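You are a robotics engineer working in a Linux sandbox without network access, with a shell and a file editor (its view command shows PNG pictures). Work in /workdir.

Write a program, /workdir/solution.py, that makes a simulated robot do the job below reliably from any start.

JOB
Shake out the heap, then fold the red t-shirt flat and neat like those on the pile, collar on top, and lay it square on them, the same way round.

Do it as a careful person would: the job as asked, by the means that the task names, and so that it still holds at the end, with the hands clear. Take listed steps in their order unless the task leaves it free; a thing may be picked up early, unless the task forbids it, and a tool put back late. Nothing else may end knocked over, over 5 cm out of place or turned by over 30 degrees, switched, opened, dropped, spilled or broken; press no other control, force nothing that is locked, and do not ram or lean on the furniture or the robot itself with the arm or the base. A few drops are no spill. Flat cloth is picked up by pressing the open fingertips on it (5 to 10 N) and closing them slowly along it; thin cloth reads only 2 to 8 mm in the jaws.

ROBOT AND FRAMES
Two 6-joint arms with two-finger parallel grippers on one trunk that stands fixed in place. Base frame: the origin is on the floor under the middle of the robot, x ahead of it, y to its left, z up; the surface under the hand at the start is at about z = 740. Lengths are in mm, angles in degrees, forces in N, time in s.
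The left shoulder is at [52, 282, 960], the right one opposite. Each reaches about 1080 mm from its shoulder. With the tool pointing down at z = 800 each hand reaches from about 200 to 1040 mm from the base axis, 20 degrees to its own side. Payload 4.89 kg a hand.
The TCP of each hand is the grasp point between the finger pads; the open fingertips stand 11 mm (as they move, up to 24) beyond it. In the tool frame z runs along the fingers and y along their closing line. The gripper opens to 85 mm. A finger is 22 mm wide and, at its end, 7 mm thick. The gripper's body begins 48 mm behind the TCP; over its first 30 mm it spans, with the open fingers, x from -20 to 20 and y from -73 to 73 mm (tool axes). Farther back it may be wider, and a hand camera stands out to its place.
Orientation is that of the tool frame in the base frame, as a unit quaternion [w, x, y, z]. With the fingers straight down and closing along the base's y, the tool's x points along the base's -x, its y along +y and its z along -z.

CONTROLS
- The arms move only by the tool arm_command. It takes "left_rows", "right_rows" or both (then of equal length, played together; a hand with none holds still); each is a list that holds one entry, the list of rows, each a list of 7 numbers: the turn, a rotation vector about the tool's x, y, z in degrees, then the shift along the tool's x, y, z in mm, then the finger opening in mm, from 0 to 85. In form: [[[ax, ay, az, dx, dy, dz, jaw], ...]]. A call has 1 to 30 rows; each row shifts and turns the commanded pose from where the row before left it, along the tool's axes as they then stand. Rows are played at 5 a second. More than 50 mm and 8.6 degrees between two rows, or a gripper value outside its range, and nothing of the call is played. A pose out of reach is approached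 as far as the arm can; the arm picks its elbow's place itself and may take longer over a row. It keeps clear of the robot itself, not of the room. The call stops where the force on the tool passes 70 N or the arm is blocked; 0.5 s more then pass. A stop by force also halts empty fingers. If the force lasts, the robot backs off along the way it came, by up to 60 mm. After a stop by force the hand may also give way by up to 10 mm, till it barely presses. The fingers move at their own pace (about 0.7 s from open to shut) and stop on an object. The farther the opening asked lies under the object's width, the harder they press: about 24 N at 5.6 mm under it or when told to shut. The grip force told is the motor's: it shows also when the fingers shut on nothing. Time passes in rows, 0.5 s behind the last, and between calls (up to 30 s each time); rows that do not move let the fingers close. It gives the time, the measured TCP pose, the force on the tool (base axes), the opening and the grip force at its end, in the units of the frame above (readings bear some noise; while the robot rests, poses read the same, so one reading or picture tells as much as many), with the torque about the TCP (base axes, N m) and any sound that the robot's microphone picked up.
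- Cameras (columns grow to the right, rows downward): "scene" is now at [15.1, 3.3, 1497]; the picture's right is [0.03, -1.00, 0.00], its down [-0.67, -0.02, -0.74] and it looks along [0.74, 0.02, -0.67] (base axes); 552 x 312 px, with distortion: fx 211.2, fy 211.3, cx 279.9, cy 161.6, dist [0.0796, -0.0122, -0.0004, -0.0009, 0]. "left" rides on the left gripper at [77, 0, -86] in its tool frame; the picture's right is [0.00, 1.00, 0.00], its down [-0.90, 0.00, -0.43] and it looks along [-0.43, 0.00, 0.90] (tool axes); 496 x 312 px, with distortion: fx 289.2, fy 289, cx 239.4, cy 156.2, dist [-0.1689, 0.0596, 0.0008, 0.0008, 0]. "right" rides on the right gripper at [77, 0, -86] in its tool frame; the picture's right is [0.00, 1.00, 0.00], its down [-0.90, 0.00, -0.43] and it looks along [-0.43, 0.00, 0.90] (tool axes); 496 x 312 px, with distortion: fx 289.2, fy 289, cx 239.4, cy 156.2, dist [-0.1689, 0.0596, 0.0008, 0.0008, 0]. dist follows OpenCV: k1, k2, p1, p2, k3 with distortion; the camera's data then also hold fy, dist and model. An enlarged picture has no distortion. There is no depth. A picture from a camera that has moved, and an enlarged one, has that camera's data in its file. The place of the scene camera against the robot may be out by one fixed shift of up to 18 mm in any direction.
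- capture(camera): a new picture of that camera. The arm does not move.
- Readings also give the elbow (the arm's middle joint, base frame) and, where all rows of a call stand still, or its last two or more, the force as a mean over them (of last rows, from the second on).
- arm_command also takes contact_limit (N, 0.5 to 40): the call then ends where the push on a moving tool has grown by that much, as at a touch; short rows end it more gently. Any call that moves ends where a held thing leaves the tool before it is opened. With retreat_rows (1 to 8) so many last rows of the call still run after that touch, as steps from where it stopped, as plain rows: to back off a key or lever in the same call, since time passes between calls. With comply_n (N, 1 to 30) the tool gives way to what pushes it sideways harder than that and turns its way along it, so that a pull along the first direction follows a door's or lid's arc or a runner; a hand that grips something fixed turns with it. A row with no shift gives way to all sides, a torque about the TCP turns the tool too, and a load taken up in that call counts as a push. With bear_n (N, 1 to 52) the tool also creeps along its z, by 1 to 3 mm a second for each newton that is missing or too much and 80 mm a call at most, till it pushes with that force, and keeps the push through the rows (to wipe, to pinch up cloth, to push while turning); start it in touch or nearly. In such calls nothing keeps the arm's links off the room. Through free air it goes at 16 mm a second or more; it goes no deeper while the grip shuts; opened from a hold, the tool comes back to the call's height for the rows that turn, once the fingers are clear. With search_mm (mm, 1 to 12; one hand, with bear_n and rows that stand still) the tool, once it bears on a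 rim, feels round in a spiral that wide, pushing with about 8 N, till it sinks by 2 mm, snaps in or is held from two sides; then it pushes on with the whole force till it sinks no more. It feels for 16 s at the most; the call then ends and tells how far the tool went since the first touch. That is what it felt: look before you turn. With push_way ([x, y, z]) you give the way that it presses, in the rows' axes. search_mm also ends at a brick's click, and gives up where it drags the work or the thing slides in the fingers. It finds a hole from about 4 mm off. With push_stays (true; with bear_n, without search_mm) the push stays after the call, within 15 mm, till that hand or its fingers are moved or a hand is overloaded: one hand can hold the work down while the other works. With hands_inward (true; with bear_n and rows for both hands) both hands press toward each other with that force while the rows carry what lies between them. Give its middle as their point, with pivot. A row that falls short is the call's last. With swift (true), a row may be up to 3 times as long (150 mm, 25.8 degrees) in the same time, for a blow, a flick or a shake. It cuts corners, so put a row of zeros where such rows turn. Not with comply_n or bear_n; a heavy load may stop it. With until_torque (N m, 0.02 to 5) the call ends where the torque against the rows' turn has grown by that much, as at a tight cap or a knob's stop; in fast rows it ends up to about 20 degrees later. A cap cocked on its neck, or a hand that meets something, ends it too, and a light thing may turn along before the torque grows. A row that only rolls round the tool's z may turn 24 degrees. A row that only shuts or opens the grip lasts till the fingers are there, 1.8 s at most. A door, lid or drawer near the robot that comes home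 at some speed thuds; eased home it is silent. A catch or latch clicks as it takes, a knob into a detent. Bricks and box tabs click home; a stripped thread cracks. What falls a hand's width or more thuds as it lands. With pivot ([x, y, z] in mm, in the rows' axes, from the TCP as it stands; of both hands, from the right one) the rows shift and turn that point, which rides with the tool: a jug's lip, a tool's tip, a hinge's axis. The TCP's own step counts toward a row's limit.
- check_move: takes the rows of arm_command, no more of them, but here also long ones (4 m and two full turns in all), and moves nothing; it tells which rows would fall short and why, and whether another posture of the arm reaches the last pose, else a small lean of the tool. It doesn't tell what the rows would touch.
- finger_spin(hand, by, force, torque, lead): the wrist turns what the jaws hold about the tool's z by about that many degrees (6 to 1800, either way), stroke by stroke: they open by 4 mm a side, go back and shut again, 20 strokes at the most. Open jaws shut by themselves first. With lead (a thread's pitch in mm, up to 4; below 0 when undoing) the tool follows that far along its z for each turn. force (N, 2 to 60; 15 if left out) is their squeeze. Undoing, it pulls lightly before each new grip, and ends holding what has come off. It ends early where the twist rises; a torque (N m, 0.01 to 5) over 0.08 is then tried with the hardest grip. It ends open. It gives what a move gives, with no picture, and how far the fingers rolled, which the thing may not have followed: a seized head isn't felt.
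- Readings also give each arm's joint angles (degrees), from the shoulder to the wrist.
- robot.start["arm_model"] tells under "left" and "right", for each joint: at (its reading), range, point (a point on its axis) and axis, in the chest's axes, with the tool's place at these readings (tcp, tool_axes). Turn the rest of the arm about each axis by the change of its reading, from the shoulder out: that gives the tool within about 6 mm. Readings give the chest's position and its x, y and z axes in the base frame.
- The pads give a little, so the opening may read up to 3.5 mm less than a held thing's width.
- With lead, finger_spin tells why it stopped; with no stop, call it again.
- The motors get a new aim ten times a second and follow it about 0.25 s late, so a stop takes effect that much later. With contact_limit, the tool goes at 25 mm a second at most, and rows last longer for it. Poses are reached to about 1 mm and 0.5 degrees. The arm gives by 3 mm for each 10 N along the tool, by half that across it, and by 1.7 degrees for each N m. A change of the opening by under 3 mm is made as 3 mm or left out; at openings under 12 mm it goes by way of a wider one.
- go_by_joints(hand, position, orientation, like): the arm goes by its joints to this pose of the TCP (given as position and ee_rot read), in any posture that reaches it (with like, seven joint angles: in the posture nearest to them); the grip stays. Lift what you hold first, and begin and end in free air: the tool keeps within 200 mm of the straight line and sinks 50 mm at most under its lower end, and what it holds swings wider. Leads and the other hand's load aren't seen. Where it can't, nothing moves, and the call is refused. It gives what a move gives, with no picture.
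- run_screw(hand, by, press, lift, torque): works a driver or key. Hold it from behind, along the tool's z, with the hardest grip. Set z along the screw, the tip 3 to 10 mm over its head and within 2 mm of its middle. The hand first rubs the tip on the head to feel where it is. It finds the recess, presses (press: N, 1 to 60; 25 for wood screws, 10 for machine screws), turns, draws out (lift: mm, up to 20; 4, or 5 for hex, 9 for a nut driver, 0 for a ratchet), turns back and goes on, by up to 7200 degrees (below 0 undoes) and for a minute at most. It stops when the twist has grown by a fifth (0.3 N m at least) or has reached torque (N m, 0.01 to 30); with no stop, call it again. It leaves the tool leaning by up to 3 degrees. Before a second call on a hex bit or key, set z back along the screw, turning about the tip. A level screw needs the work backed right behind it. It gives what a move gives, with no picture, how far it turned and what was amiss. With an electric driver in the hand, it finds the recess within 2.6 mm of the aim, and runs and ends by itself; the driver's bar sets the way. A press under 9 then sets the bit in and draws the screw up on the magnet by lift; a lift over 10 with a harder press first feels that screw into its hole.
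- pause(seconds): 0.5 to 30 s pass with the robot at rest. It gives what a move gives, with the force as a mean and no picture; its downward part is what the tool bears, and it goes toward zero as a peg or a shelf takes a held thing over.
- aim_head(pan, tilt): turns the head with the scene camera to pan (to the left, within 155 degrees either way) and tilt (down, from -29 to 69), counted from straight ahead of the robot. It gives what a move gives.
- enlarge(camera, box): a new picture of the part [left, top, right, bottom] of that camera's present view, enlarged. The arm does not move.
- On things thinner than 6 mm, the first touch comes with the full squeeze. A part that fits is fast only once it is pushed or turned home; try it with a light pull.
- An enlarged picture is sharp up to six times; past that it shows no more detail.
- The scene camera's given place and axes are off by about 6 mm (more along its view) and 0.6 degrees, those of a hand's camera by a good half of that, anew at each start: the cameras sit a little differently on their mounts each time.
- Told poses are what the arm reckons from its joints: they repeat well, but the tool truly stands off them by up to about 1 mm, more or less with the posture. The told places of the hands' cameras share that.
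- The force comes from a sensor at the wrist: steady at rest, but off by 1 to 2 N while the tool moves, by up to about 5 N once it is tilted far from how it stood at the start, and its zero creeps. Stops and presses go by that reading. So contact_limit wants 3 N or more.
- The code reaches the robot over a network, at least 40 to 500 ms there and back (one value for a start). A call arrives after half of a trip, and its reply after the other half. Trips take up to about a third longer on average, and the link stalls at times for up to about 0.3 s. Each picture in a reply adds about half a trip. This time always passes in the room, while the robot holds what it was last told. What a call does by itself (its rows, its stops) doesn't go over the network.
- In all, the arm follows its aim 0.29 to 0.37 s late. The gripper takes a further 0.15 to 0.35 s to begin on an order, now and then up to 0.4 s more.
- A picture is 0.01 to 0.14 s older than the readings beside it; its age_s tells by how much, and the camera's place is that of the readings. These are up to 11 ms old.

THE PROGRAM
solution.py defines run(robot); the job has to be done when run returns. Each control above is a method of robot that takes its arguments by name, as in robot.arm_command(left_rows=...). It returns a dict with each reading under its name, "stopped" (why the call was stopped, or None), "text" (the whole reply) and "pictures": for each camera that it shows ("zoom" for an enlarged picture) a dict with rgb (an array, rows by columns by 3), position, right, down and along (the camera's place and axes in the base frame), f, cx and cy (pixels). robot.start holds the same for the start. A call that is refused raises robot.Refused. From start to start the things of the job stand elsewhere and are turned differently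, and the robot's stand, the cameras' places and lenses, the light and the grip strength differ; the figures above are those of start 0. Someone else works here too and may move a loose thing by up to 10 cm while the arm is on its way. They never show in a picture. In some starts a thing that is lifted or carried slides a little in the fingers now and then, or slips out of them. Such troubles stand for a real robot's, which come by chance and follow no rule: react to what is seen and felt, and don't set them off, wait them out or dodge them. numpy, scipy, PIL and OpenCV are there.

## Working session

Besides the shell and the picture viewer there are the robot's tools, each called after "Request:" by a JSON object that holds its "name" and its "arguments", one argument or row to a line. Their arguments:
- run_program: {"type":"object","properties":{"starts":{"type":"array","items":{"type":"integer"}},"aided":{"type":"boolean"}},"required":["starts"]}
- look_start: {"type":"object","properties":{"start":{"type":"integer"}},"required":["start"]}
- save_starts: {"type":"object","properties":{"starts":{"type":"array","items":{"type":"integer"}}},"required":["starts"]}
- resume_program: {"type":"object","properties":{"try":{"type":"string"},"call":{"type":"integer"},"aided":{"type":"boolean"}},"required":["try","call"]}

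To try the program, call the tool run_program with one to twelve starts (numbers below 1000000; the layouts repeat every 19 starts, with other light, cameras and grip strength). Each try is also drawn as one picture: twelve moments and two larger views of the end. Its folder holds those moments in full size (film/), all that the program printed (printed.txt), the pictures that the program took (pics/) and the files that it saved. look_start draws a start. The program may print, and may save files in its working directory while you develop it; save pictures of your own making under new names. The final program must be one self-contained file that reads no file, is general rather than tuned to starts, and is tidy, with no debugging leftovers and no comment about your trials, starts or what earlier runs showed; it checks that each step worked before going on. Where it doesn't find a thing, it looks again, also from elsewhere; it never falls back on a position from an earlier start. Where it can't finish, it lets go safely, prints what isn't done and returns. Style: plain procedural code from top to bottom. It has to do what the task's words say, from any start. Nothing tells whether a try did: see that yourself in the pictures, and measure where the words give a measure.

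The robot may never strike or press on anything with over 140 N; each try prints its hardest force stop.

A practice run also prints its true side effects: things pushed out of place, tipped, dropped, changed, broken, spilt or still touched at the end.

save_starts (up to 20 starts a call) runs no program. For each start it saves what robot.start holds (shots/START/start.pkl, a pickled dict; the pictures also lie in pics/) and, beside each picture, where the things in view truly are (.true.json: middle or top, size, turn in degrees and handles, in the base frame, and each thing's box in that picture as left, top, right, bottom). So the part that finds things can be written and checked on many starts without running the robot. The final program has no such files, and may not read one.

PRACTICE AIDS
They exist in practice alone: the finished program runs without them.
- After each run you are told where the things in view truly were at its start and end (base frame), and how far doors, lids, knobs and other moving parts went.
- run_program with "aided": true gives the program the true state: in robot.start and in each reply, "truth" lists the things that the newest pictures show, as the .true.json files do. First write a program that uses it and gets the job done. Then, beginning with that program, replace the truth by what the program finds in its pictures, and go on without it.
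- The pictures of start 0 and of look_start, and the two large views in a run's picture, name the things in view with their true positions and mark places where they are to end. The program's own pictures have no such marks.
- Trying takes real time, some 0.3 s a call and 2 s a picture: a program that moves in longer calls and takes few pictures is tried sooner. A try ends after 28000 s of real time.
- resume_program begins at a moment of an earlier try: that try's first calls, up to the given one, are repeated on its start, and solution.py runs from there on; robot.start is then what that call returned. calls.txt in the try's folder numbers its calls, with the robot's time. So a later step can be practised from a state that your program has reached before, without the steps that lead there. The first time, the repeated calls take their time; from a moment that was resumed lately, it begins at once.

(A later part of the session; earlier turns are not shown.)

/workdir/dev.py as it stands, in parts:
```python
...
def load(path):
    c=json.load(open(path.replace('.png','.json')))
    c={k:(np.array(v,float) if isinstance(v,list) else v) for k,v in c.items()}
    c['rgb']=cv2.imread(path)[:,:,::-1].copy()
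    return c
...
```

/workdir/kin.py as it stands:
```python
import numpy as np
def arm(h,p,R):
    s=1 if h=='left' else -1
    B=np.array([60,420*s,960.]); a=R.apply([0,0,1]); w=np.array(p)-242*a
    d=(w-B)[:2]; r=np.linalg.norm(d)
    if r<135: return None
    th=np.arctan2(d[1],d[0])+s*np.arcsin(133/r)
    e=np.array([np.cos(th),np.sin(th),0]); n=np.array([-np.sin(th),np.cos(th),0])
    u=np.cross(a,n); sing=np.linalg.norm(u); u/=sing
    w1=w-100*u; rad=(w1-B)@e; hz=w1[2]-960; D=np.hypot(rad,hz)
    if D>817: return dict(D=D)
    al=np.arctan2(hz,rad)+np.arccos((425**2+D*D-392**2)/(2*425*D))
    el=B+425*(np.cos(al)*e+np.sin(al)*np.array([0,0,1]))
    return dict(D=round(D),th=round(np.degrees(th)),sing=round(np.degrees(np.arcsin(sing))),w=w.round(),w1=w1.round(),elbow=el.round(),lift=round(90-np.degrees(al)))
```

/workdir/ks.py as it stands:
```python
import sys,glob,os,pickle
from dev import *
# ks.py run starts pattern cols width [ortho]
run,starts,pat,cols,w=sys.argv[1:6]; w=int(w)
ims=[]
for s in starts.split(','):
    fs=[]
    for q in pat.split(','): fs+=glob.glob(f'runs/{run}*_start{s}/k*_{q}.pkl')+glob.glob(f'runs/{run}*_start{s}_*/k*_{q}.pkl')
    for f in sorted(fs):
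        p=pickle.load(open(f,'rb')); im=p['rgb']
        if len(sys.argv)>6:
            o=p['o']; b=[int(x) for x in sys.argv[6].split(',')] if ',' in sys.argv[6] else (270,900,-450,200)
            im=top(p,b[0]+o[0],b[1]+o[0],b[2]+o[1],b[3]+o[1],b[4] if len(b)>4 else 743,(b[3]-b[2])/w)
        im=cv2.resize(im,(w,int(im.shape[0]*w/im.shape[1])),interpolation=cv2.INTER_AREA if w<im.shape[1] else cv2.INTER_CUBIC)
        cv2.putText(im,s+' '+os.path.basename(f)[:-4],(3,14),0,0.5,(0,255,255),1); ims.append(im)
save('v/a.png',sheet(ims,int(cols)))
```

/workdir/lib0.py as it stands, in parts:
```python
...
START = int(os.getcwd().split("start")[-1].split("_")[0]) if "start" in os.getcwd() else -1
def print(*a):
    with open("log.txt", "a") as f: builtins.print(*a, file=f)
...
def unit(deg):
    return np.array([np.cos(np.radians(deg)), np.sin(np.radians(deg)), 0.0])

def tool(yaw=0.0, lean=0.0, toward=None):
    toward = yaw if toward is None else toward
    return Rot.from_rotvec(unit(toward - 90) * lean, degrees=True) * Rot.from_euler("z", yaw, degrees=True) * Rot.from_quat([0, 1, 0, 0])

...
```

```bash
cd /workdir; cat runs/007_start0/log.txt; python3 - <<'EOF'
from kin import *
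import pickle,re,collections
exec(open('lib0.py').read().replace('def print','def _p'))
out=pickle.load(open('runs/007_start0/probe.pkl','rb'))+pickle.load(open('runs/007_start14/probe.pkl','rb'))
print(collections.Counter(re.sub(r'[-0-9.]+','#',o[4])[:150] for o in out).most_common(6))
L=[]
for p,yaw,lean,to,t in out:
    a=arm('right',p,tool(yaw,lean,to))
    bad='short' in t and 'no row' not in t
    if a is None: print('none',bad); continue
    e=unit(a['th']); rad=(a['w1']-[60,-420,0])@e
    L.append((a['D'],round(rad),int(a['w1'][2]),a['th'],a['sing'],int(bad), t[:0]))
L.sort()
print([l[:5] for l in L if l[5]])
print([l[:5] for l in L if not l[5]][:30])
EOF
python3 ks.py 007 0 room 3 496
```

```text
[('every row is in reach', 203), ("right hand would fall short: row # (row #: the arm would meet the robot's body; short by # mm and # degrees; no clear posture reaches the last pose fr", 62), ("right hand would fall short: row # (row #: the arm would meet the robot's body; short by # mm and # degrees; another posture of the arm reaches the la", 12), ("right hand would fall short: row # (row #: the arm can't take that pose from this posture; short by # mm and # degrees; no clear posture reaches the l", 2), ('right hand would fall short: row # (row #: joint # at its end (# is at the shoulder); short by # mm and # degrees; no clear posture reaches the last p', 1)]
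none True
none True
none True
none Truecat: runs/007_start0/log.txt: No such file or directory
/workdir/kin.py:12: RuntimeWarning: invalid value encountered in arccos
  al=np.arctan2(hz,rad)+np.arccos((425**2+D*D-392**2)/(2*425*D))
Traceback (most recent call last):
  File "<stdin>", line 8, in <module>
  File "/workdir/kin.py", line 14, in arm
    return dict(D=round(D),th=round(np.degrees(th)),sing=round(np.degrees(np.arcsin(sing))),w=w.round(),w1=w1.round(),elbow=el.round(),lift=round(90-np.degrees(al)))
                                                                                                                                            ~~~~~^^^^^^^^^^^^^^^^^^^
ValueError: cannot convert float NaN to integer
```

View /workdir/v/a.png

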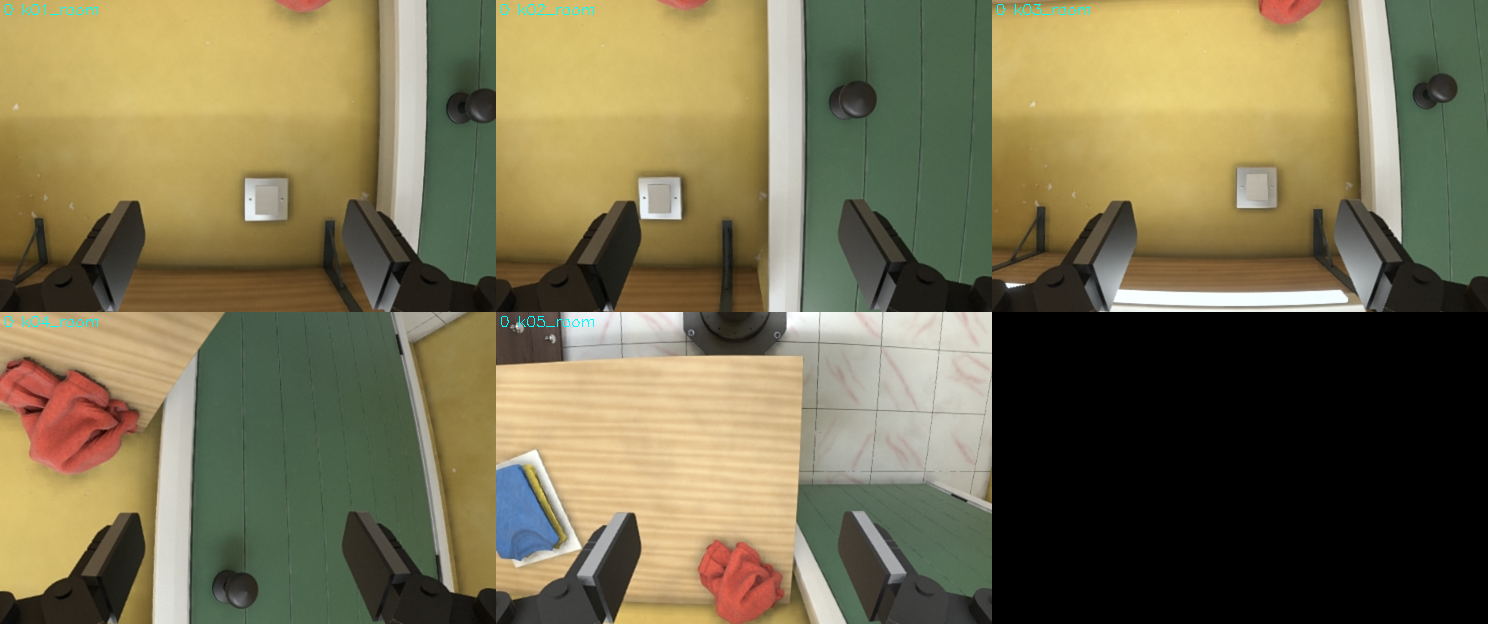

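```bash
cd /workdir; ls; ls runs; cat lib0.py
```

```text
dev.py
e.py
kin.py
ks.py
lib0.py
pics
runs
sh.py
shots
solution.py
start0
v
002_start12
003_start0
004_start0
005_start0
005_start16
005_start6
005_start9
006_start0
006_start1
006_start11
006_start12
006_start14
006_start16
006_start2
006_start3
006_start5
006_start6
006_start8
006_start9
007_start0
007_start14
import numpy as np, cv2, time, json, pickle
from scipy.spatial.transform import Rotation as Rot

import os, builtins
S = {}
START = int(os.getcwd().split("start")[-1].split("_")[0]) if "start" in os.getcwd() else -1
def print(*a):
    with open("log.txt", "a") as f: builtins.print(*a, file=f)
np.set_printoptions(suppress=True, precision=1, linewidth=200)
HANDS = ("left", "right")
SIDE = {"left": 1.0, "right": -1.0}
OTHER = {"left": "right", "right": "left"}
UP = np.array([0.0, 0.0, 1.0])
TABLE = 740.0

def unit(deg):
    return np.array([np.cos(np.radians(deg)), np.sin(np.radians(deg)), 0.0])

def tool(yaw=0.0, lean=0.0, toward=None):
    toward = yaw if toward is None else toward
    return Rot.from_rotvec(unit(toward - 90) * lean, degrees=True) * Rot.from_euler("z", yaw, degrees=True) * Rot.from_quat([0, 1, 0, 0])

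def note(r):
    if "left_position" in r:
        S["r"] = r
    if r.get("stopped"):
        print("stopped:", r["stopped"])
    for l in r["text"].split("\n"):
        if "leant" in l or "short" in l or "sound" in l or "heard" in l: print("  !!", l)
    return r

def pos(h): return np.array(S["r"][h + "_position"], float)
def rot(h):
    w, x, y, z = S["r"][h + "_ee_rot"]
    return Rot.from_quat([x, y, z, w])
def gap(h): return S["r"][h + "_finger_gap"]

def go(*legs, step=48.0, **opts):
    hands = [h for h in HANDS if any(h in leg for leg in legs)]
    now = {h: (pos(h), rot(h), S["jaw"][h]) for h in hands}
    rows = {h: [] for h in hands}
    for leg in legs:
        st = leg.get("step", step)
        n = leg.get("rows", 1); G = {}
        for h in hands:
            g = list(leg.get(h, ())) + [None] * 3
            G[h] = [b if a is None else a for a, b in zip(g, now[h])]
            G[h][0] = np.array(G[h][0], float)
            n = max(n, int(np.ceil(np.linalg.norm(G[h][0] - now[h][0]) / st)), int(np.ceil(np.degrees((now[h][1].inv() * G[h][1]).magnitude()) / (8.2 * max(1, st / 50)))))
        w = np.array([0.2, 0.5, 0.8] + [1.0] * max(n - 3, 0) + [0.8, 0.5, 0.2]) if leg.get("ease") else np.ones(n)
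        t = np.r_[0, np.cumsum(w)] / w.sum()
        for h in hands:
            p, R, j = now[h]
            v = (R.inv() * G[h][1]).as_rotvec()
            for a, b in zip(t, t[1:]):
                jaw = j + (G[h][2] - j) * b if leg.get("ramp") else G[h][2]
                rows[h].append([*map(float, np.degrees(v) * (b - a)), *map(float, (R * Rot.from_rotvec(v * a)).inv().apply(G[h][0] - p) * (b - a)), float(np.clip(jaw, 0, 85))])
            now[h] = tuple(G[h])
    if max(leg.get("step", step) for leg in legs) > 50: opts["swift"] = True
    for k in range(0, len(rows[hands[0]]), 30):
        r = note(S["robot"].arm_command(**{h + "_rows": [rows[h][k:k + 30]] for h in hands}, **opts))
        if r["stopped"]: break
    for h in hands: S["jaw"][h] = now[h][2]
    return r

def begin(robot):
    S["robot"] = robot; S["r"] = robot.start; S["t0"] = time.time()
    S["jaw"] = {h: (85.0 if gap(h) > 80 else 0.0 if gap(h) < 16 else gap(h)) for h in HANDS}

def truth(name="red"):
    t = [x for x in S.get("truth", S["r"].get("truth", [])) if x["name"].startswith(name)]
    return t[0] if t else None

def tell(tag):
    r = S["r"]; t = truth()
    print(tag, "t=%.1f real=%.0f" % (r["time_s"], time.time() - S["t0"]), *[(h[0], r[h + "_position"], r[h + "_force"], gap(h)) for h in HANDS])
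    if t: print("     T", np.array(t["own_corners"] + [t["neck"]]).astype(int).tolist(), t["lies_open"], t["top_z"])

def snap(cam, box=None):
    if box is None:
        r = S["robot"].capture(camera=cam); p = r["pictures"][cam]
    else:
        r = S["robot"].enlarge(camera=cam, box=[int(b) for b in box]); p = r["pictures"]["zoom"]
    if "truth" in r: S["r"]["truth"] = r["truth"]
    return p

def project(p, P):
    d = np.asarray(P, float) - p["position"]
    z = d @ p["along"]; z = np.where(z > 1e-6, z, np.nan)
    x = d @ p["right"] / z; y = d @ p["down"] / z
    k = p.get("dist")
    if k is not None:
        r2 = x * x + y * y; g = 1 + k[0] * r2 + k[1] * r2 * r2 + k[4] * r2 ** 3
        x, y = x * g + 2 * k[2] * x * y + k[3] * (r2 + 2 * x * x), y * g + k[2] * (r2 + 2 * y * y) + 2 * k[3] * x * y
        x = np.where(r2 < 3.5, x, np.nan)
    return np.stack([p["f"] * x + p["cx"], p.get("fy", p["f"]) * y + p["cy"]], -1)

def rays(p, uv):
    K = np.array([[p["f"], 0, p["cx"]], [0, p.get("fy", p["f"]), p["cy"]], [0, 0, 1.0]])
    n = cv2.undistortPoints(np.asarray(uv, float).reshape(-1, 1, 2), K, np.array(p.get("dist", np.zeros(5)), float))[:, 0]
    return n[:, :1] * p["right"] + n[:, 1:] * p["down"] + p["along"]

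def red_mask(rgb):
    c = cv2.GaussianBlur(rgb.astype(np.float32), (0, 0), 0.8) + 4
    return (c[..., 0] > 1.85 * c[..., 1]) & (c[..., 1] < 1.55 * c[..., 2]) & (c[..., 0] > 45)

def largest(m):
    n, lab, st, _ = cv2.connectedComponentsWithStats(m.astype(np.uint8))
    return lab == 1 + np.argmax(st[1:, 4]) if n > 1 else m

def tip_in_view(p, axis):
    v, u = np.nonzero(largest(red_mask(p["rgb"])))
    d = rays(p, np.c_[u, v])
    dist = np.linalg.norm((axis - p["position"])[:2])
    P = p["position"] + d * (dist / np.linalg.norm(d[:, :2], axis=1))[:, None]
    z0 = np.sort(P[:, 2])[3]
    c = P[P[:, 2] < z0 + 14].mean(0); c[2] = z0
    return c

def meet(origins, points):
    A = np.zeros((3, 3)); b = np.zeros(3)
    for o, q in zip(origins, points):
        d = (q - o) / np.linalg.norm(q - o); M = np.eye(3) - np.outer(d, d)
        A += M; b += M @ o
    return np.linalg.solve(A, b)

def stretch_of(h, p, R):
    base = np.array([60.0, 420 * SIDE[h], 960.0]); a = R.apply(UP); w = np.asarray(p) - 242 * a - base
    th = np.degrees(np.arctan2(w[1], w[0]) + SIDE[h] * np.arcsin(min(1.0, 133 / np.hypot(w[0], w[1]))))
    u = np.cross(a, unit(th + 90)); w = w - 100 * u / np.linalg.norm(u)
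    return np.hypot(w @ unit(th), w[2])

def tips_out(jaw):
    return np.interp(jaw, [0, 20, 40, 60, 85], [24.3, 24.0, 22.2, 18.6, 11.0])

def pinch_pose(h, xy, across, jaw, z=TABLE):
    yaw = (across + 90 + SIDE[h] * 62 + 90) % 180 - 90 - SIDE[h] * 62
    for lean in (0, 10, -10, 20, -20, 28, -28, 35, -35):
        R = tool(yaw, lean); l = np.radians(lean)
        p = np.array([xy[0], xy[1], z + 11 * abs(np.sin(l))]) - R.apply(UP) * tips_out(jaw)
        if stretch_of(h, p, R) < 795: return p, R
    print("out of reach", h, xy)
    return p, R

def ortho(p, o, z=TABLE, s=1.5):
    X, Y = np.meshgrid(np.arange(950, 200, -s) + o[0], np.arange(250, -750, -s) + o[1], indexing="ij")
    uv = np.nan_to_num(project(p, np.stack([X, Y, np.full_like(X, z)], -1)), nan=-10).astype(np.float32)
    return cv2.remap(p["rgb"], uv[..., 0], uv[..., 1], cv2.INTER_CUBIC)

def keep(name, p):
    S["n"] = S.get("n", 0) + 1
    pickle.dump(dict(p, truth=S["r"].get("truth"), o=S.get("o"), state={k: v for k, v in S["r"].items() if k != "pictures"}), open("k%02d_%s.pkl" % (S["n"], name), "wb"))
    return p
```

```bash
cd /workdir; cat dev.py; cat ks.py; cat sh.py; cat kin.py; cat e.py
```

```text
import cv2, numpy as np, json, pickle
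def load(path):
    c=json.load(open(path.replace('.png','.json')))
    c={k:(np.array(v,float) if isinstance(v,list) else v) for k,v in c.items()}
    c['rgb']=cv2.imread(path)[:,:,::-1].copy()
    return c
def project(p,P):
    d=np.asarray(P,float)-p['position']
    z=d@p['along']; z=np.where(z>1e-6,z,np.nan)
    x=d@p['right']/z; y=d@p['down']/z
    k=p.get('dist')
    if k is not None:
        r2=x*x+y*y; g=1+k[0]*r2+k[1]*r2*r2+k[4]*r2**3
        x,y=x*g+2*k[2]*x*y+k[3]*(r2+2*x*x), y*g+k[2]*(r2+2*y*y)+2*k[3]*x*y
        x=np.where(r2<3.5,x,np.nan)
    return np.stack([p['f']*x+p['cx'],p.get('fy',p['f'])*y+p['cy']],-1)
def top(p,x0,x1,y0,y1,z=740,s=2.0):
    X,Y=np.meshgrid(np.arange(x1,x0,-s),np.arange(y1,y0,-s),indexing='ij')
    uv=np.nan_to_num(project(p,np.stack([X,Y,np.full_like(X,z)],-1)),nan=-10).astype(np.float32)
    return cv2.remap(p['rgb'],uv[...,0],uv[...,1],cv2.INTER_CUBIC)
def grid(im,x0,x1,y0,y1,s,step=100):
    im=im.copy()
    for x in range(int(np.ceil(x0/step))*step,int(x1),step):
        r=int((x1-x)/s); cv2.line(im,(0,r),(im.shape[1],r),(255,255,255),1); cv2.putText(im,str(x),(2,r-2),0,0.4,(0,0,0),1)
    for y in range(int(np.ceil(y0/step))*step,int(y1),step):
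        r=int((y1-y)/s); cv2.line(im,(r,0),(r,im.shape[0]),(255,255,255),1); cv2.putText(im,str(y),(r+2,12),0,0.4,(0,0,0),1)
    return im
def save(n,im): cv2.imwrite(n,np.ascontiguousarray(im[:,:,::-1]))
def sheet(ims,cols,w=None):
    if w: ims=[cv2.resize(i,(w,int(i.shape[0]*w/i.shape[1])),interpolation=cv2.INTER_AREA if w<i.shape[1] else cv2.INTER_CUBIC) for i in ims]
    H=max(i.shape[0] for i in ims);W=max(i.shape[1] for i in ims)
    ims=[np.pad(i,((0,H-i.shape[0]),(0,W-i.shape[1]),(0,0))) for i in ims]
    while len(ims)%cols: ims.append(np.zeros_like(ims[0]))
    return np.vstack([np.hstack(ims[k:k+cols]) for k in range(0,len(ims),cols)])
import sys,glob,os,pickle
from dev import *
# ks.py run starts pattern cols width [ortho]
run,starts,pat,cols,w=sys.argv[1:6]; w=int(w)
ims=[]
for s in starts.split(','):
    fs=[]
    for q in pat.split(','): fs+=glob.glob(f'runs/{run}*_start{s}/k*_{q}.pkl')+glob.glob(f'runs/{run}*_start{s}_*/k*_{q}.pkl')
    for f in sorted(fs):
        p=pickle.load(open(f,'rb')); im=p['rgb']
        if len(sys.argv)>6:
            o=p['o']; b=[int(x) for x in sys.argv[6].split(',')] if ',' in sys.argv[6] else (270,900,-450,200)
            im=top(p,b[0]+o[0],b[1]+o[0],b[2]+o[1],b[3]+o[1],b[4] if len(b)>4 else 743,(b[3]-b[2])/w)
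        im=cv2.resize(im,(w,int(im.shape[0]*w/im.shape[1])),interpolation=cv2.INTER_AREA if w<im.shape[1] else cv2.INTER_CUBIC)
        cv2.putText(im,s+' '+os.path.basename(f)[:-4],(3,14),0,0.5,(0,255,255),1); ims.append(im)
save('v/a.png',sheet(ims,int(cols)))
import sys,glob,os
from dev import *
# usage: sh.py run cols width pattern...
run=glob.glob(f'runs/{sys.argv[1]}*')[0]
fs=[]
for pat in sys.argv[4:]: fs+=sorted(glob.glob(f'{run}/{pat}'))
ims=[]
for f in fs:
    im=cv2.imread(f)[:,:,::-1].copy(); w=int(sys.argv[3]); im=cv2.resize(im,(w,int(im.shape[0]*w/im.shape[1])),interpolation=cv2.INTER_AREA if w<im.shape[1] else cv2.INTER_CUBIC)
    cv2.putText(im,os.path.basename(f)[:-4],(3,14),0,0.5,(0,255,255),1); ims.append(im)
save('v/a.png',sheet(ims,int(sys.argv[2])))
import numpy as np
def arm(h,p,R):
    s=1 if h=='left' else -1
    B=np.array([60,420*s,960.]); a=R.apply([0,0,1]); w=np.array(p)-242*a
    d=(w-B)[:2]; r=np.linalg.norm(d)
    if r<135: return None
    th=np.arctan2(d[1],d[0])+s*np.arcsin(133/r)
    e=np.array([np.cos(th),np.sin(th),0]); n=np.array([-np.sin(th),np.cos(th),0])
    u=np.cross(a,n); sing=np.linalg.norm(u); u/=sing
    w1=w-100*u; rad=(w1-B)@e; hz=w1[2]-960; D=np.hypot(rad,hz)
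    if D>817: return dict(D=D)
    al=np.arctan2(hz,rad)+np.arccos((425**2+D*D-392**2)/(2*425*D))
    el=B+425*(np.cos(al)*e+np.sin(al)*np.array([0,0,1]))
    return dict(D=round(D),th=round(np.degrees(th)),sing=round(np.degrees(np.arcsin(sing))),w=w.round(),w1=w1.round(),elbow=el.round(),lift=round(90-np.degrees(al)))
def run(robot):
    begin(robot); S["o"] = np.zeros(3)
    go({"right": ([450, -200, 950], tool()), "left": ([450, 300, 1000], tool())})
    rng = np.random.default_rng(START)
    out = []
    for k in range(140):
        h = "right"
        p = np.array([rng.uniform(200, 400), rng.uniform(-620, -100), rng.choice([765, 765, 850, 1000, 1200])])
        yaw, lean, to = rng.uniform(-45, 100), rng.uniform(0, 45), rng.uniform(0, 360)
        R = tool(yaw, lean, to)
        row = [*map(float, (rot(h).inv() * R).as_rotvec(degrees=True)), *map(float, rot(h).inv().apply(p - pos(h))), 40.0]
        r = robot.check_move(right_rows=[[row]])
        out.append((p, yaw, lean, to, r["text"]))
    pickle.dump(out, open("probe.pkl", "wb"))
    if START == 0:
        for p, R in (([450, -100, 1100], tool(0, 70)), ([450, 100, 1100], tool(0, 70)), ([400, -100, 1200], tool(0, 60)), ([450, 100, 950], tool(30, 50)), ([450, 0, 1250], tool(0, -12))):
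            go({"left": ([300, 550, 1000], tool())}, {"right": (p, R)}); keep("room", snap("right"))
```

```bash
cd /workdir; diff lib0.py runs/006_start8/solution.py | head -220
```

```text
153a154,259
> def air(h, yaw=62): return tool(-SIDE[h] * yaw, 62)
> def stand(h, P, back, yaw=62): return (P - unit(-SIDE[h] * yaw) * back, air(h, yaw), 85)
> def hang_at(h, z=1450.0): return np.array([470 + S["o"][0], 90 * SIDE[h], z])
> def keypoints():
>     t = truth(); return np.array(t["own_corners"] + [t["neck"]])
> 
> def find_tip(h, hang):
>     views = []; pts = []
>     tip = hang * [1, 1, 0] + UP * 1050
>     for k, (yaw, back) in enumerate(((85, 270), (42, 170), (62, 120))):
>         if k: go({h: stand(h, tip + UP * 25, back, yaw)}, step=70)
>         p = keep("tip", snap(h)); q = tip_in_view(p, tip); views.append(p["position"]); pts.append(q)
>         tip = q if k == 0 else meet(views, pts)
>         print("tip", q.round(), tip.round())
>     return tip
> 
> def overview(name):
>     o = S["o"]
>     go({"left": ([380 + o[0], max(o[1] + 250, 150), 1050], tool(-62, 0), 85), "right": ([480 + o[0], -110 + o[1], 980], tool(0, 0), 85)}, {"right": ([460 + o[0], -110 + o[1], 1230],)}, step=80)
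>     keep(name, snap("right")); keep(name + "_head", snap("scene")); tell(name)
> 
> def pinch(spots, jaw=50, force=7):
>     P = {h: pinch_pose(h, xy, across, jaw) for h, (xy, across) in spots.items()}
>     first = {h: ([min(pos(h)[0], 480 + S["o"][0]), pos(h)[1], 950],) for h in P}
>     go(first, {h: (p + UP * 90, R, jaw) for h, (p, R) in P.items()}, {h: (p + UP * 9,) for h, (p, R) in P.items()}, step=70)
>     go({"rows": 3, **{h: () for h in P}}, bear_n=force); tell("pressed")
>     for h in P: keep("press", snap(h))
>     go({"rows": 8, "ramp": True, **{h: (None, None, 0) for h in P}}, bear_n=force); tell("pinched")
>     for h in P: keep("pinched", snap(h))
> 
> def pair(x, z, D, R, yc=None, jaw=None):
>     yc = S["o"][1] - 110 if yc is None else yc
>     return {h: (np.array([x + S["o"][0], yc + SIDE[h] * D / 2, z]), R(h) if R else None, jaw) for h in HANDS}
> 
> def shake(x, z, D, yc=None):
>     go(dict(pair(x, z + 70, D - 20, None, yc), rows=1), dict(pair(x, z - 40, D, None, yc), rows=1), dict(pair(x, z + 70, D - 20, None, yc), rows=1), dict(pair(x, z, D, None, yc), rows=1), {"rows": 3}, step=140)
> 
> def head(name, P):
>     d = P - [15, 0, 1497]
>     S["robot"].aim_head(pan=float(np.degrees(np.arctan2(d[1], d[0]))), tilt=float(np.degrees(np.arctan2(-d[2], np.hypot(d[0], d[1])))))
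>     keep(name, snap("scene", [130, 70, 430, 240]))
> 
> def lay_toward(D, depth):
>     go(dict(pair(590, 1050, D, lambda h: air(h, 75)), ease=True), pair(610, 740 + depth - 20, D, None), dict(pair(345, 800, D, lambda h: tool(-SIDE[h] * 75, 25)), step=40))
>     tell("laid")
>     go({h: (None, None, 60) for h in HANDS}, {h: (pos(h) + [0, SIDE[h] * 50, 40], None, 85) for h in HANDS}, {h: (pos(h) + [40, SIDE[h] * 60, 160],) for h in HANDS})
> 
> def run(robot):
>     begin(robot)
>     sw = truth("light switch")["centre"] if truth("light switch") else None
>     o = S["o"] = np.array([sw[0] - 884, sw[1] + 50, 0]) if sw else np.array(truth("door")["pivot"]) * [1, 1, 0] - [790, 992, 0]
>     c = np.array(truth()["centre"])
>     holder = "right"; hang = hang_at(holder)
>     go({"right": ([480 + o[0], pos("right")[1], 930], tool()), "left": stand("left", hang - UP * 350, 270, 85)}, {"right": ([c[0] - 40, c[1], 920], tool(0, 15))}, step=70)
>     go({"right": ([c[0] - 10, c[1], 815], tool(0, 15))}, {"right": (None, None, 0)}); tell("shut")
>     go({"right": ([c[0] - 60, c[1], 930],)}, {"right": ([hang[0], -120, 980], tool(30, 30))}, {"right": (hang, air("right")), "ease": True}, {"rows": 2}, step=70); tell("hang")
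>     for attempt in range(5):
>         h = OTHER[holder]
>         tip = find_tip(h, hang); tell("seen")
>         go({h: (tip + UP * 14 + unit(-SIDE[h] * 62) * 4, air(h))}, {h: (None, None, 0)}); tell("took")
>         if gap(h) < 0.8:
>             go({h: stand(h, hang - UP * 400, 270, 85)}); continue
>         if hang[2] - tip[2] > 390: break
>         new = hang_at(h)
>         go({holder: (None, None, 85)}, {holder: stand(holder, hang - UP * 50, 200, 85)}, {h: (new,), holder: stand(holder, new - UP * 400, 270, 85), "ease": True}, {"rows": 2}, step=70); tell("hang2")
>         holder, hang = h, new
>     D = np.linalg.norm(pos("left") - pos("right")); print("D", D)
>     yc = max(o[1] - 110, -150)
>     go({holder: (hang + [0, SIDE[holder] * 80, -100],), h: (pos(h) + [0, SIDE[h] * 200, 90],)}, pair(470, 1150, D - 10, None, yc), step=70); tell("spread")
>     shake(470, 1150, D - 10, yc); tell("shaken")
>     head("spread", np.array([470 + o[0], yc, 1030]))
>     K = keypoints(); held = {h: int(np.argmin(np.linalg.norm(K[:4] - pos(h), axis=1))) for h in HANDS}; print("held", held)
>     lay_toward(D - 10, 1150 - K[:, 2].min())
>     overview("laid1")
>     K = keypoints()
>     if sorted(held.values()) not in ([2, 3], [0, 1]):
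>         spots = {}
>         for i in (2, 3):
>             h = [k for k in HANDS if held[k] == i]
>             h = h[0] if h else [k for k in HANDS if held[k] < 2][0]
>             d = K[4] * 0.5 + truth()["centre"] * np.ones(3) * 0.5 - K[i]; d /= np.linalg.norm(d)
>             spots[h] = (K[i] + d * 22, np.degrees(np.arctan2(d[1], d[0])) + 90)
>         pinch(spots)
>         go({h: (pos(h) + UP * 100,) for h in HANDS}, pair(470, 960, 420, lambda h: tool(-SIDE[h] * 75, 25)), pair(470, 1150, 440, lambda h: air(h, 75)), step=60); tell("sleeves")
>         shake(470, 1150, 445); tell("shaken")
>         head("sleeves", np.array([470 + o[0], o[1] - 110, 1030]))
>         lay_toward(445, 1150 - keypoints()[:, 2].min())
>         overview("laid2")
>         K = keypoints()
>     i, j = (0, 1) if K[0, 1] > K[1, 1] else (1, 0)
>     u = K[i] - K[j]; u[2] = 0; W = np.linalg.norm(u); u /= W; v = np.array([u[1], -u[0], 0])
>     if (K[4] - K[i]) @ v < 0: v = -v
>     a = np.degrees(np.arctan2(v[1], v[0])); print("hem", W, a)
>     inset = (12, 12, 30)[START % 3]
>     pinch({"left": (K[i] - u * 18 + v * inset, a), "right": (K[j] + u * 18 + v * inset, a)})
>     D = 310 - 36
>     go({h: (pos(h) + UP * 60,) for h in HANDS}, pair(520, 950, D, lambda h: tool(-SIDE[h] * 90, 20)), dict(pair(440, 1230, D, lambda h: tool(-SIDE[h] * 80, 35)), ease=True), step=60); tell("hem")
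>     head("hem0", np.array([440 + o[0], o[1] - 110, 1030]))
>     shake(440, 1230, D + 3); tell("shaken")
>     head("hem", np.array([440 + o[0], o[1] - 110, 1030]))
>     L = 1230 - keypoints()[:, 2].min(); print("L", L)
>     x0 = 340 - min(o[0], 0) * 0.5
>     go(dict(pair(x0, 740 + L + 10, D, None), ease=True), {"rows": 2}, dict(pair(x0 + 200, 950, D, lambda h: tool(-SIDE[h] * 90, 30)), step=35), dict(pair(x0 + L + 25, 775, D, None), step=35)); tell("laid")
>     go({h: (None, None, 40) for h in HANDS}, {h: (pos(h) + [10, SIDE[h] * 30, 40], None, 50) for h in HANDS}, {h: (pos(h) + [0, SIDE[h] * 30, 130],) for h in HANDS}, {h: (pos(h) + [-280, SIDE[h] * 30, 160],) for h in HANDS})
>     overview("flat")
>     keep("flat_zoom", snap("right", [100, 0, 400, 190]))
```

```bash
cd /workdir; python ks.py 006 8,0,2,3 laid1,laid2,flat 3 480 o; python - <<'E'
import pickle,numpy as np
from lib0 import tool,unit
import builtins
out=[]
for s in (0,14):
    for p,yaw,lean,to,t in pickle.load(open(f'runs/007_start{s}/probe.pkl','rb')):
        R=tool(yaw,lean,to); a=R.apply([0,0,1]); B=np.array([60,-420,960.]); w=p-242*a; d=(w-B)[:2]; r=np.linalg.norm(d)
        ok='every row is in reach' in t
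        if r<134: out.append((ok,r,-1,0,0,w[2]-960,t)); continue
        th=np.arctan2(d[1],d[0])-np.arcsin(133/r)
        e=np.array([np.cos(th),np.sin(th),0]); n=np.array([-np.sin(th),np.cos(th),0]); u=np.cross(a,n); u/=np.linalg.norm(u)
        w1=w-100*u; rad=(w1-B)@e; hz=w1[2]-960
        out.append((ok,r,np.hypot(rad,hz),rad,np.degrees(th),hz,t))
A=np.array([o[:6] for o in out],float)
for lo,hi in ((0,134),(134,170),(170,200),(200,230),(230,260),(260,290),(290,330),(330,600)):
    m=(A[:,1]>=lo)&(A[:,1]<hi); builtins.print('r',lo,hi,m.sum(),A[m,0].sum())
for o in sorted(out,key=lambda o:o[1]):
    if not o[0] and o[1]>200: builtins.print(np.round(o[1:6]),o[6][:150].replace('\n',' '))
builtins.print(sorted([int(o[2]) for o in out if o[0]])[:30])
E
```

```text
r 0 134 9 0.0
r 134 170 19 2.0
r 170 200 18 5.0
r 200 230 22 10.0
r 230 260 35 16.0
r 260 290 37 32.0
r 290 330 40 39.0
r 330 600 100 99.0
[203. 114.  55. -28. 100.] right hand would fall short: row 1 (row 1: the arm would meet the robot's body; short by 43.0 mm and 3.0 degrees; another posture of the arm reaches t
[205. 282.  71. -78. 273.] right hand would fall short: row 1 (row 1: the arm would meet the robot's body; short by 54.0 mm and 22.0 degrees; no clear posture reaches the last p
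[207.  96.  70. -61.  66.] right hand would fall short: row 1 (row 1: the arm would meet the robot's body; short by 107.0 mm and 21.0 degrees; no clear posture reaches the last 
[ 209.   97.   80. -121.   56.] right hand would fall short: row 1 (row 1: the arm would meet the robot's body; short by 249.0 mm and 21.0 degrees; no clear posture reaches the last 
[212. 101.  73. -16.  69.] right hand would fall short: row 1 (row 1: the arm would meet the robot's body; short by 31.0 mm and 5.0 degrees; no clear posture reaches the last po
[212.  76.  66. -55.  38.] right hand would fall short: row 1 (row 1: the arm would meet the robot's body; short by 100.0 mm and 13.0 degrees; another posture of the arm reaches
[213. 125.  68. -59. 105.] right hand would fall short: row 1 (row 1: the arm would meet the robot's body; short by 59.0 mm and 7.0 degrees; no clear posture reaches the last po
[213. 136.  67. -16. 119.] right hand would fall short: row 1 (row 1: the arm would meet the robot's body; short by 18.0 mm and 5.0 degrees; no clear posture reaches the last po
[213. 116.  71.  13.  91.] right hand would fall short: row 1 (row 1: the arm would meet the robot's body; short by 30.0 mm and 5.0 degrees; another posture of the arm reaches t
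[214.  93.  80. -14. -48.] right hand would fall short: row 1 (row 1: the arm would meet the robot's body; short by 101.0 mm and 14.0 degrees; another posture of the arm reaches
[227.  92.  91. -40. -13.] right hand would fall short: row 1 (row 1: the arm would meet the robot's body; short by 87.0 mm and 13.0 degrees; another posture of the arm reaches 
[230. 180.  97. -84. 151.] right hand would fall short: row 1 (row 1: the arm would meet the robot's body; short by 141.0 mm and 25.0 degrees; no clear posture reaches the last 
[230. 124.  88. -28.  87.] right hand would fall short: row 1 (row 1: the arm would meet the robot's body; short by 31.0 mm and 18.0 degrees; no clear posture reaches the last p
[231. 147.  89.  26. 118.] right hand would fall short: row 1 (row 1: the arm would meet the robot's body; short by 8.0 mm and 2.0 degrees; no clear posture reaches the last pos
[231. 128.  94.  -9.  87.] right hand would fall short: row 1 (row 1: the arm would meet the robot's body; short by 15.0 mm and 8.0 degrees; no clear posture reaches the last po
[234. 151.  93. -25. 119.] right hand would fall short: row 1 (row 1: the arm would meet the robot's body; short by 4.0 mm and 1.0 degrees; no clear posture reaches the last pos
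[242. 119. 110. -68.  44.] right hand would fall short: row 1 (row 1: the arm would meet the robot's body; short by 97.0 mm and 11.0 degrees; no clear posture reaches the last p
[245. 110. 108. -58.  19.] right hand would fall short: row 1 (row 1: the arm would meet the robot's body; short by 109.0 mm and 4.0 degrees; another posture of the arm reaches 
[246. 117. 107. -86.  47.] right hand would fall short: row 1 (row 1: the arm would meet the robot's body; short by 193.0 mm and 4.0 degrees; no clear posture reaches the last p
[247. 142. 112. -36.  88.] right hand would fall short: row 1 (row 1: the arm would meet the robot's body; short by 13.0 mm and 2.0 degrees; no clear posture reaches the last po
[249. 120. 111. -43.  47.] right hand would fall short: row 1 (row 1: the arm would meet the robot's body; short by 54.0 mm and 2.0 degrees; no clear posture reaches the last po
[250. 123. 111.  12.  52.] right hand would fall short: row 1 (row 1: the arm would meet the robot's body; short by 31.0 mm and 7.0 degrees; no clear posture reaches the last po
[250. 141. 118.  -4.  78.] right hand would fall short: row 1 (row 1: the arm would meet the robot's body; short by 6.0 mm and 2.0 degrees; no clear posture reaches the last pos
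[250. 131. 118.   5.  57.] right hand would fall short: row 1 (row 1: the arm would meet the robot's body; short by 16.0 mm and 3.0 degrees; no clear posture reaches the last po
[252. 122. 113. -23.  46.] right hand would fall short: row 1 (row 1: the arm would meet the robot's body; short by 31.0 mm and 9.0 degrees; no clear posture reaches the last po
[254. 149. 137. -69.  58.] right hand would fall short: row 1 (row 1: the arm would meet the robot's body; short by 105.0 mm and 22.0 degrees; no clear posture reaches the last 
[254. 130. 118. -18.  55.] right hand would fall short: row 1 (row 1: the arm would meet the robot's body; short by 23.0 mm and 3.0 degrees; no clear posture reaches the last po
[255. 132. 119. -10.  58.] right hand would fall short: row 1 (row 1: the arm would meet the robot's body; short by 23.0 mm and 7.0 degrees; no clear posture reaches the last po
[256. 123. 122.  24.   7.] right hand would fall short: row 1 (row 1: the arm would meet the robot's body; short by 32.0 mm and 9.0 degrees; no clear posture reaches the last po
[257. 128. 127.  20.  -7.] right hand would fall short: row 1 (row 1: the arm would meet the robot's body; short by 28.0 mm and 8.0 degrees; no clear posture reaches the last po
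[258. 132. 130.  -1. -21.] right hand would fall short: row 1 (row 1: the arm would meet the robot's body; short by 22.0 mm and 9.0 degrees; no clear posture reaches the last po
[260. 127. 124. -43.  27.] right hand would fall short: row 1 (row 1: the arm would meet the robot's body; short by 41.0 mm and 5.0 degrees; no clear posture reaches the last po
[263. 149. 137. -54.  60.] right hand would fall short: row 1 (row 1: the arm would meet the robot's body; short by 16.0 mm and 2.0 degrees; no clear posture reaches the last po
[264. 135. 134.  -6. -20.] right hand would fall short: row 1 (row 1: the arm would meet the robot's body; short by 21.0 mm and 6.0 degrees; no clear posture reaches the last po
[267. 141. 131. -52.  51.] right hand would fall short: row 1 (row 1: the arm would meet the robot's body; short by 33.0 mm and 2.0 degrees; no clear posture reaches the last po
[282. 335. 155. -84. 297.] right hand would fall short: row 1 (row 1: joint 6 at its end (1 is at the shoulder); short by 9.0 mm and 2.0 degrees; no clear posture reaches the la
[ 294.  337.  177. -102.  287.] right hand would fall short: row 1 (row 1: the arm would meet the robot's body; short by 196.0 mm and 44.0 degrees; another posture of the arm reaches
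[349. 223. 223.  55.  10.] right hand would fall short: row 1 (row 1: the arm would meet the robot's body; short by 6.0 mm and 1.0 degrees; no clear posture reaches the last pos
[150, 151, 153, 153, 154, 154, 157, 160, 161, 162, 163, 166, 168, 172, 173, 173, 178, 178, 179, 180, 182, 184, 189, 189, 192, 192, 195, 197, 198, 200]
```

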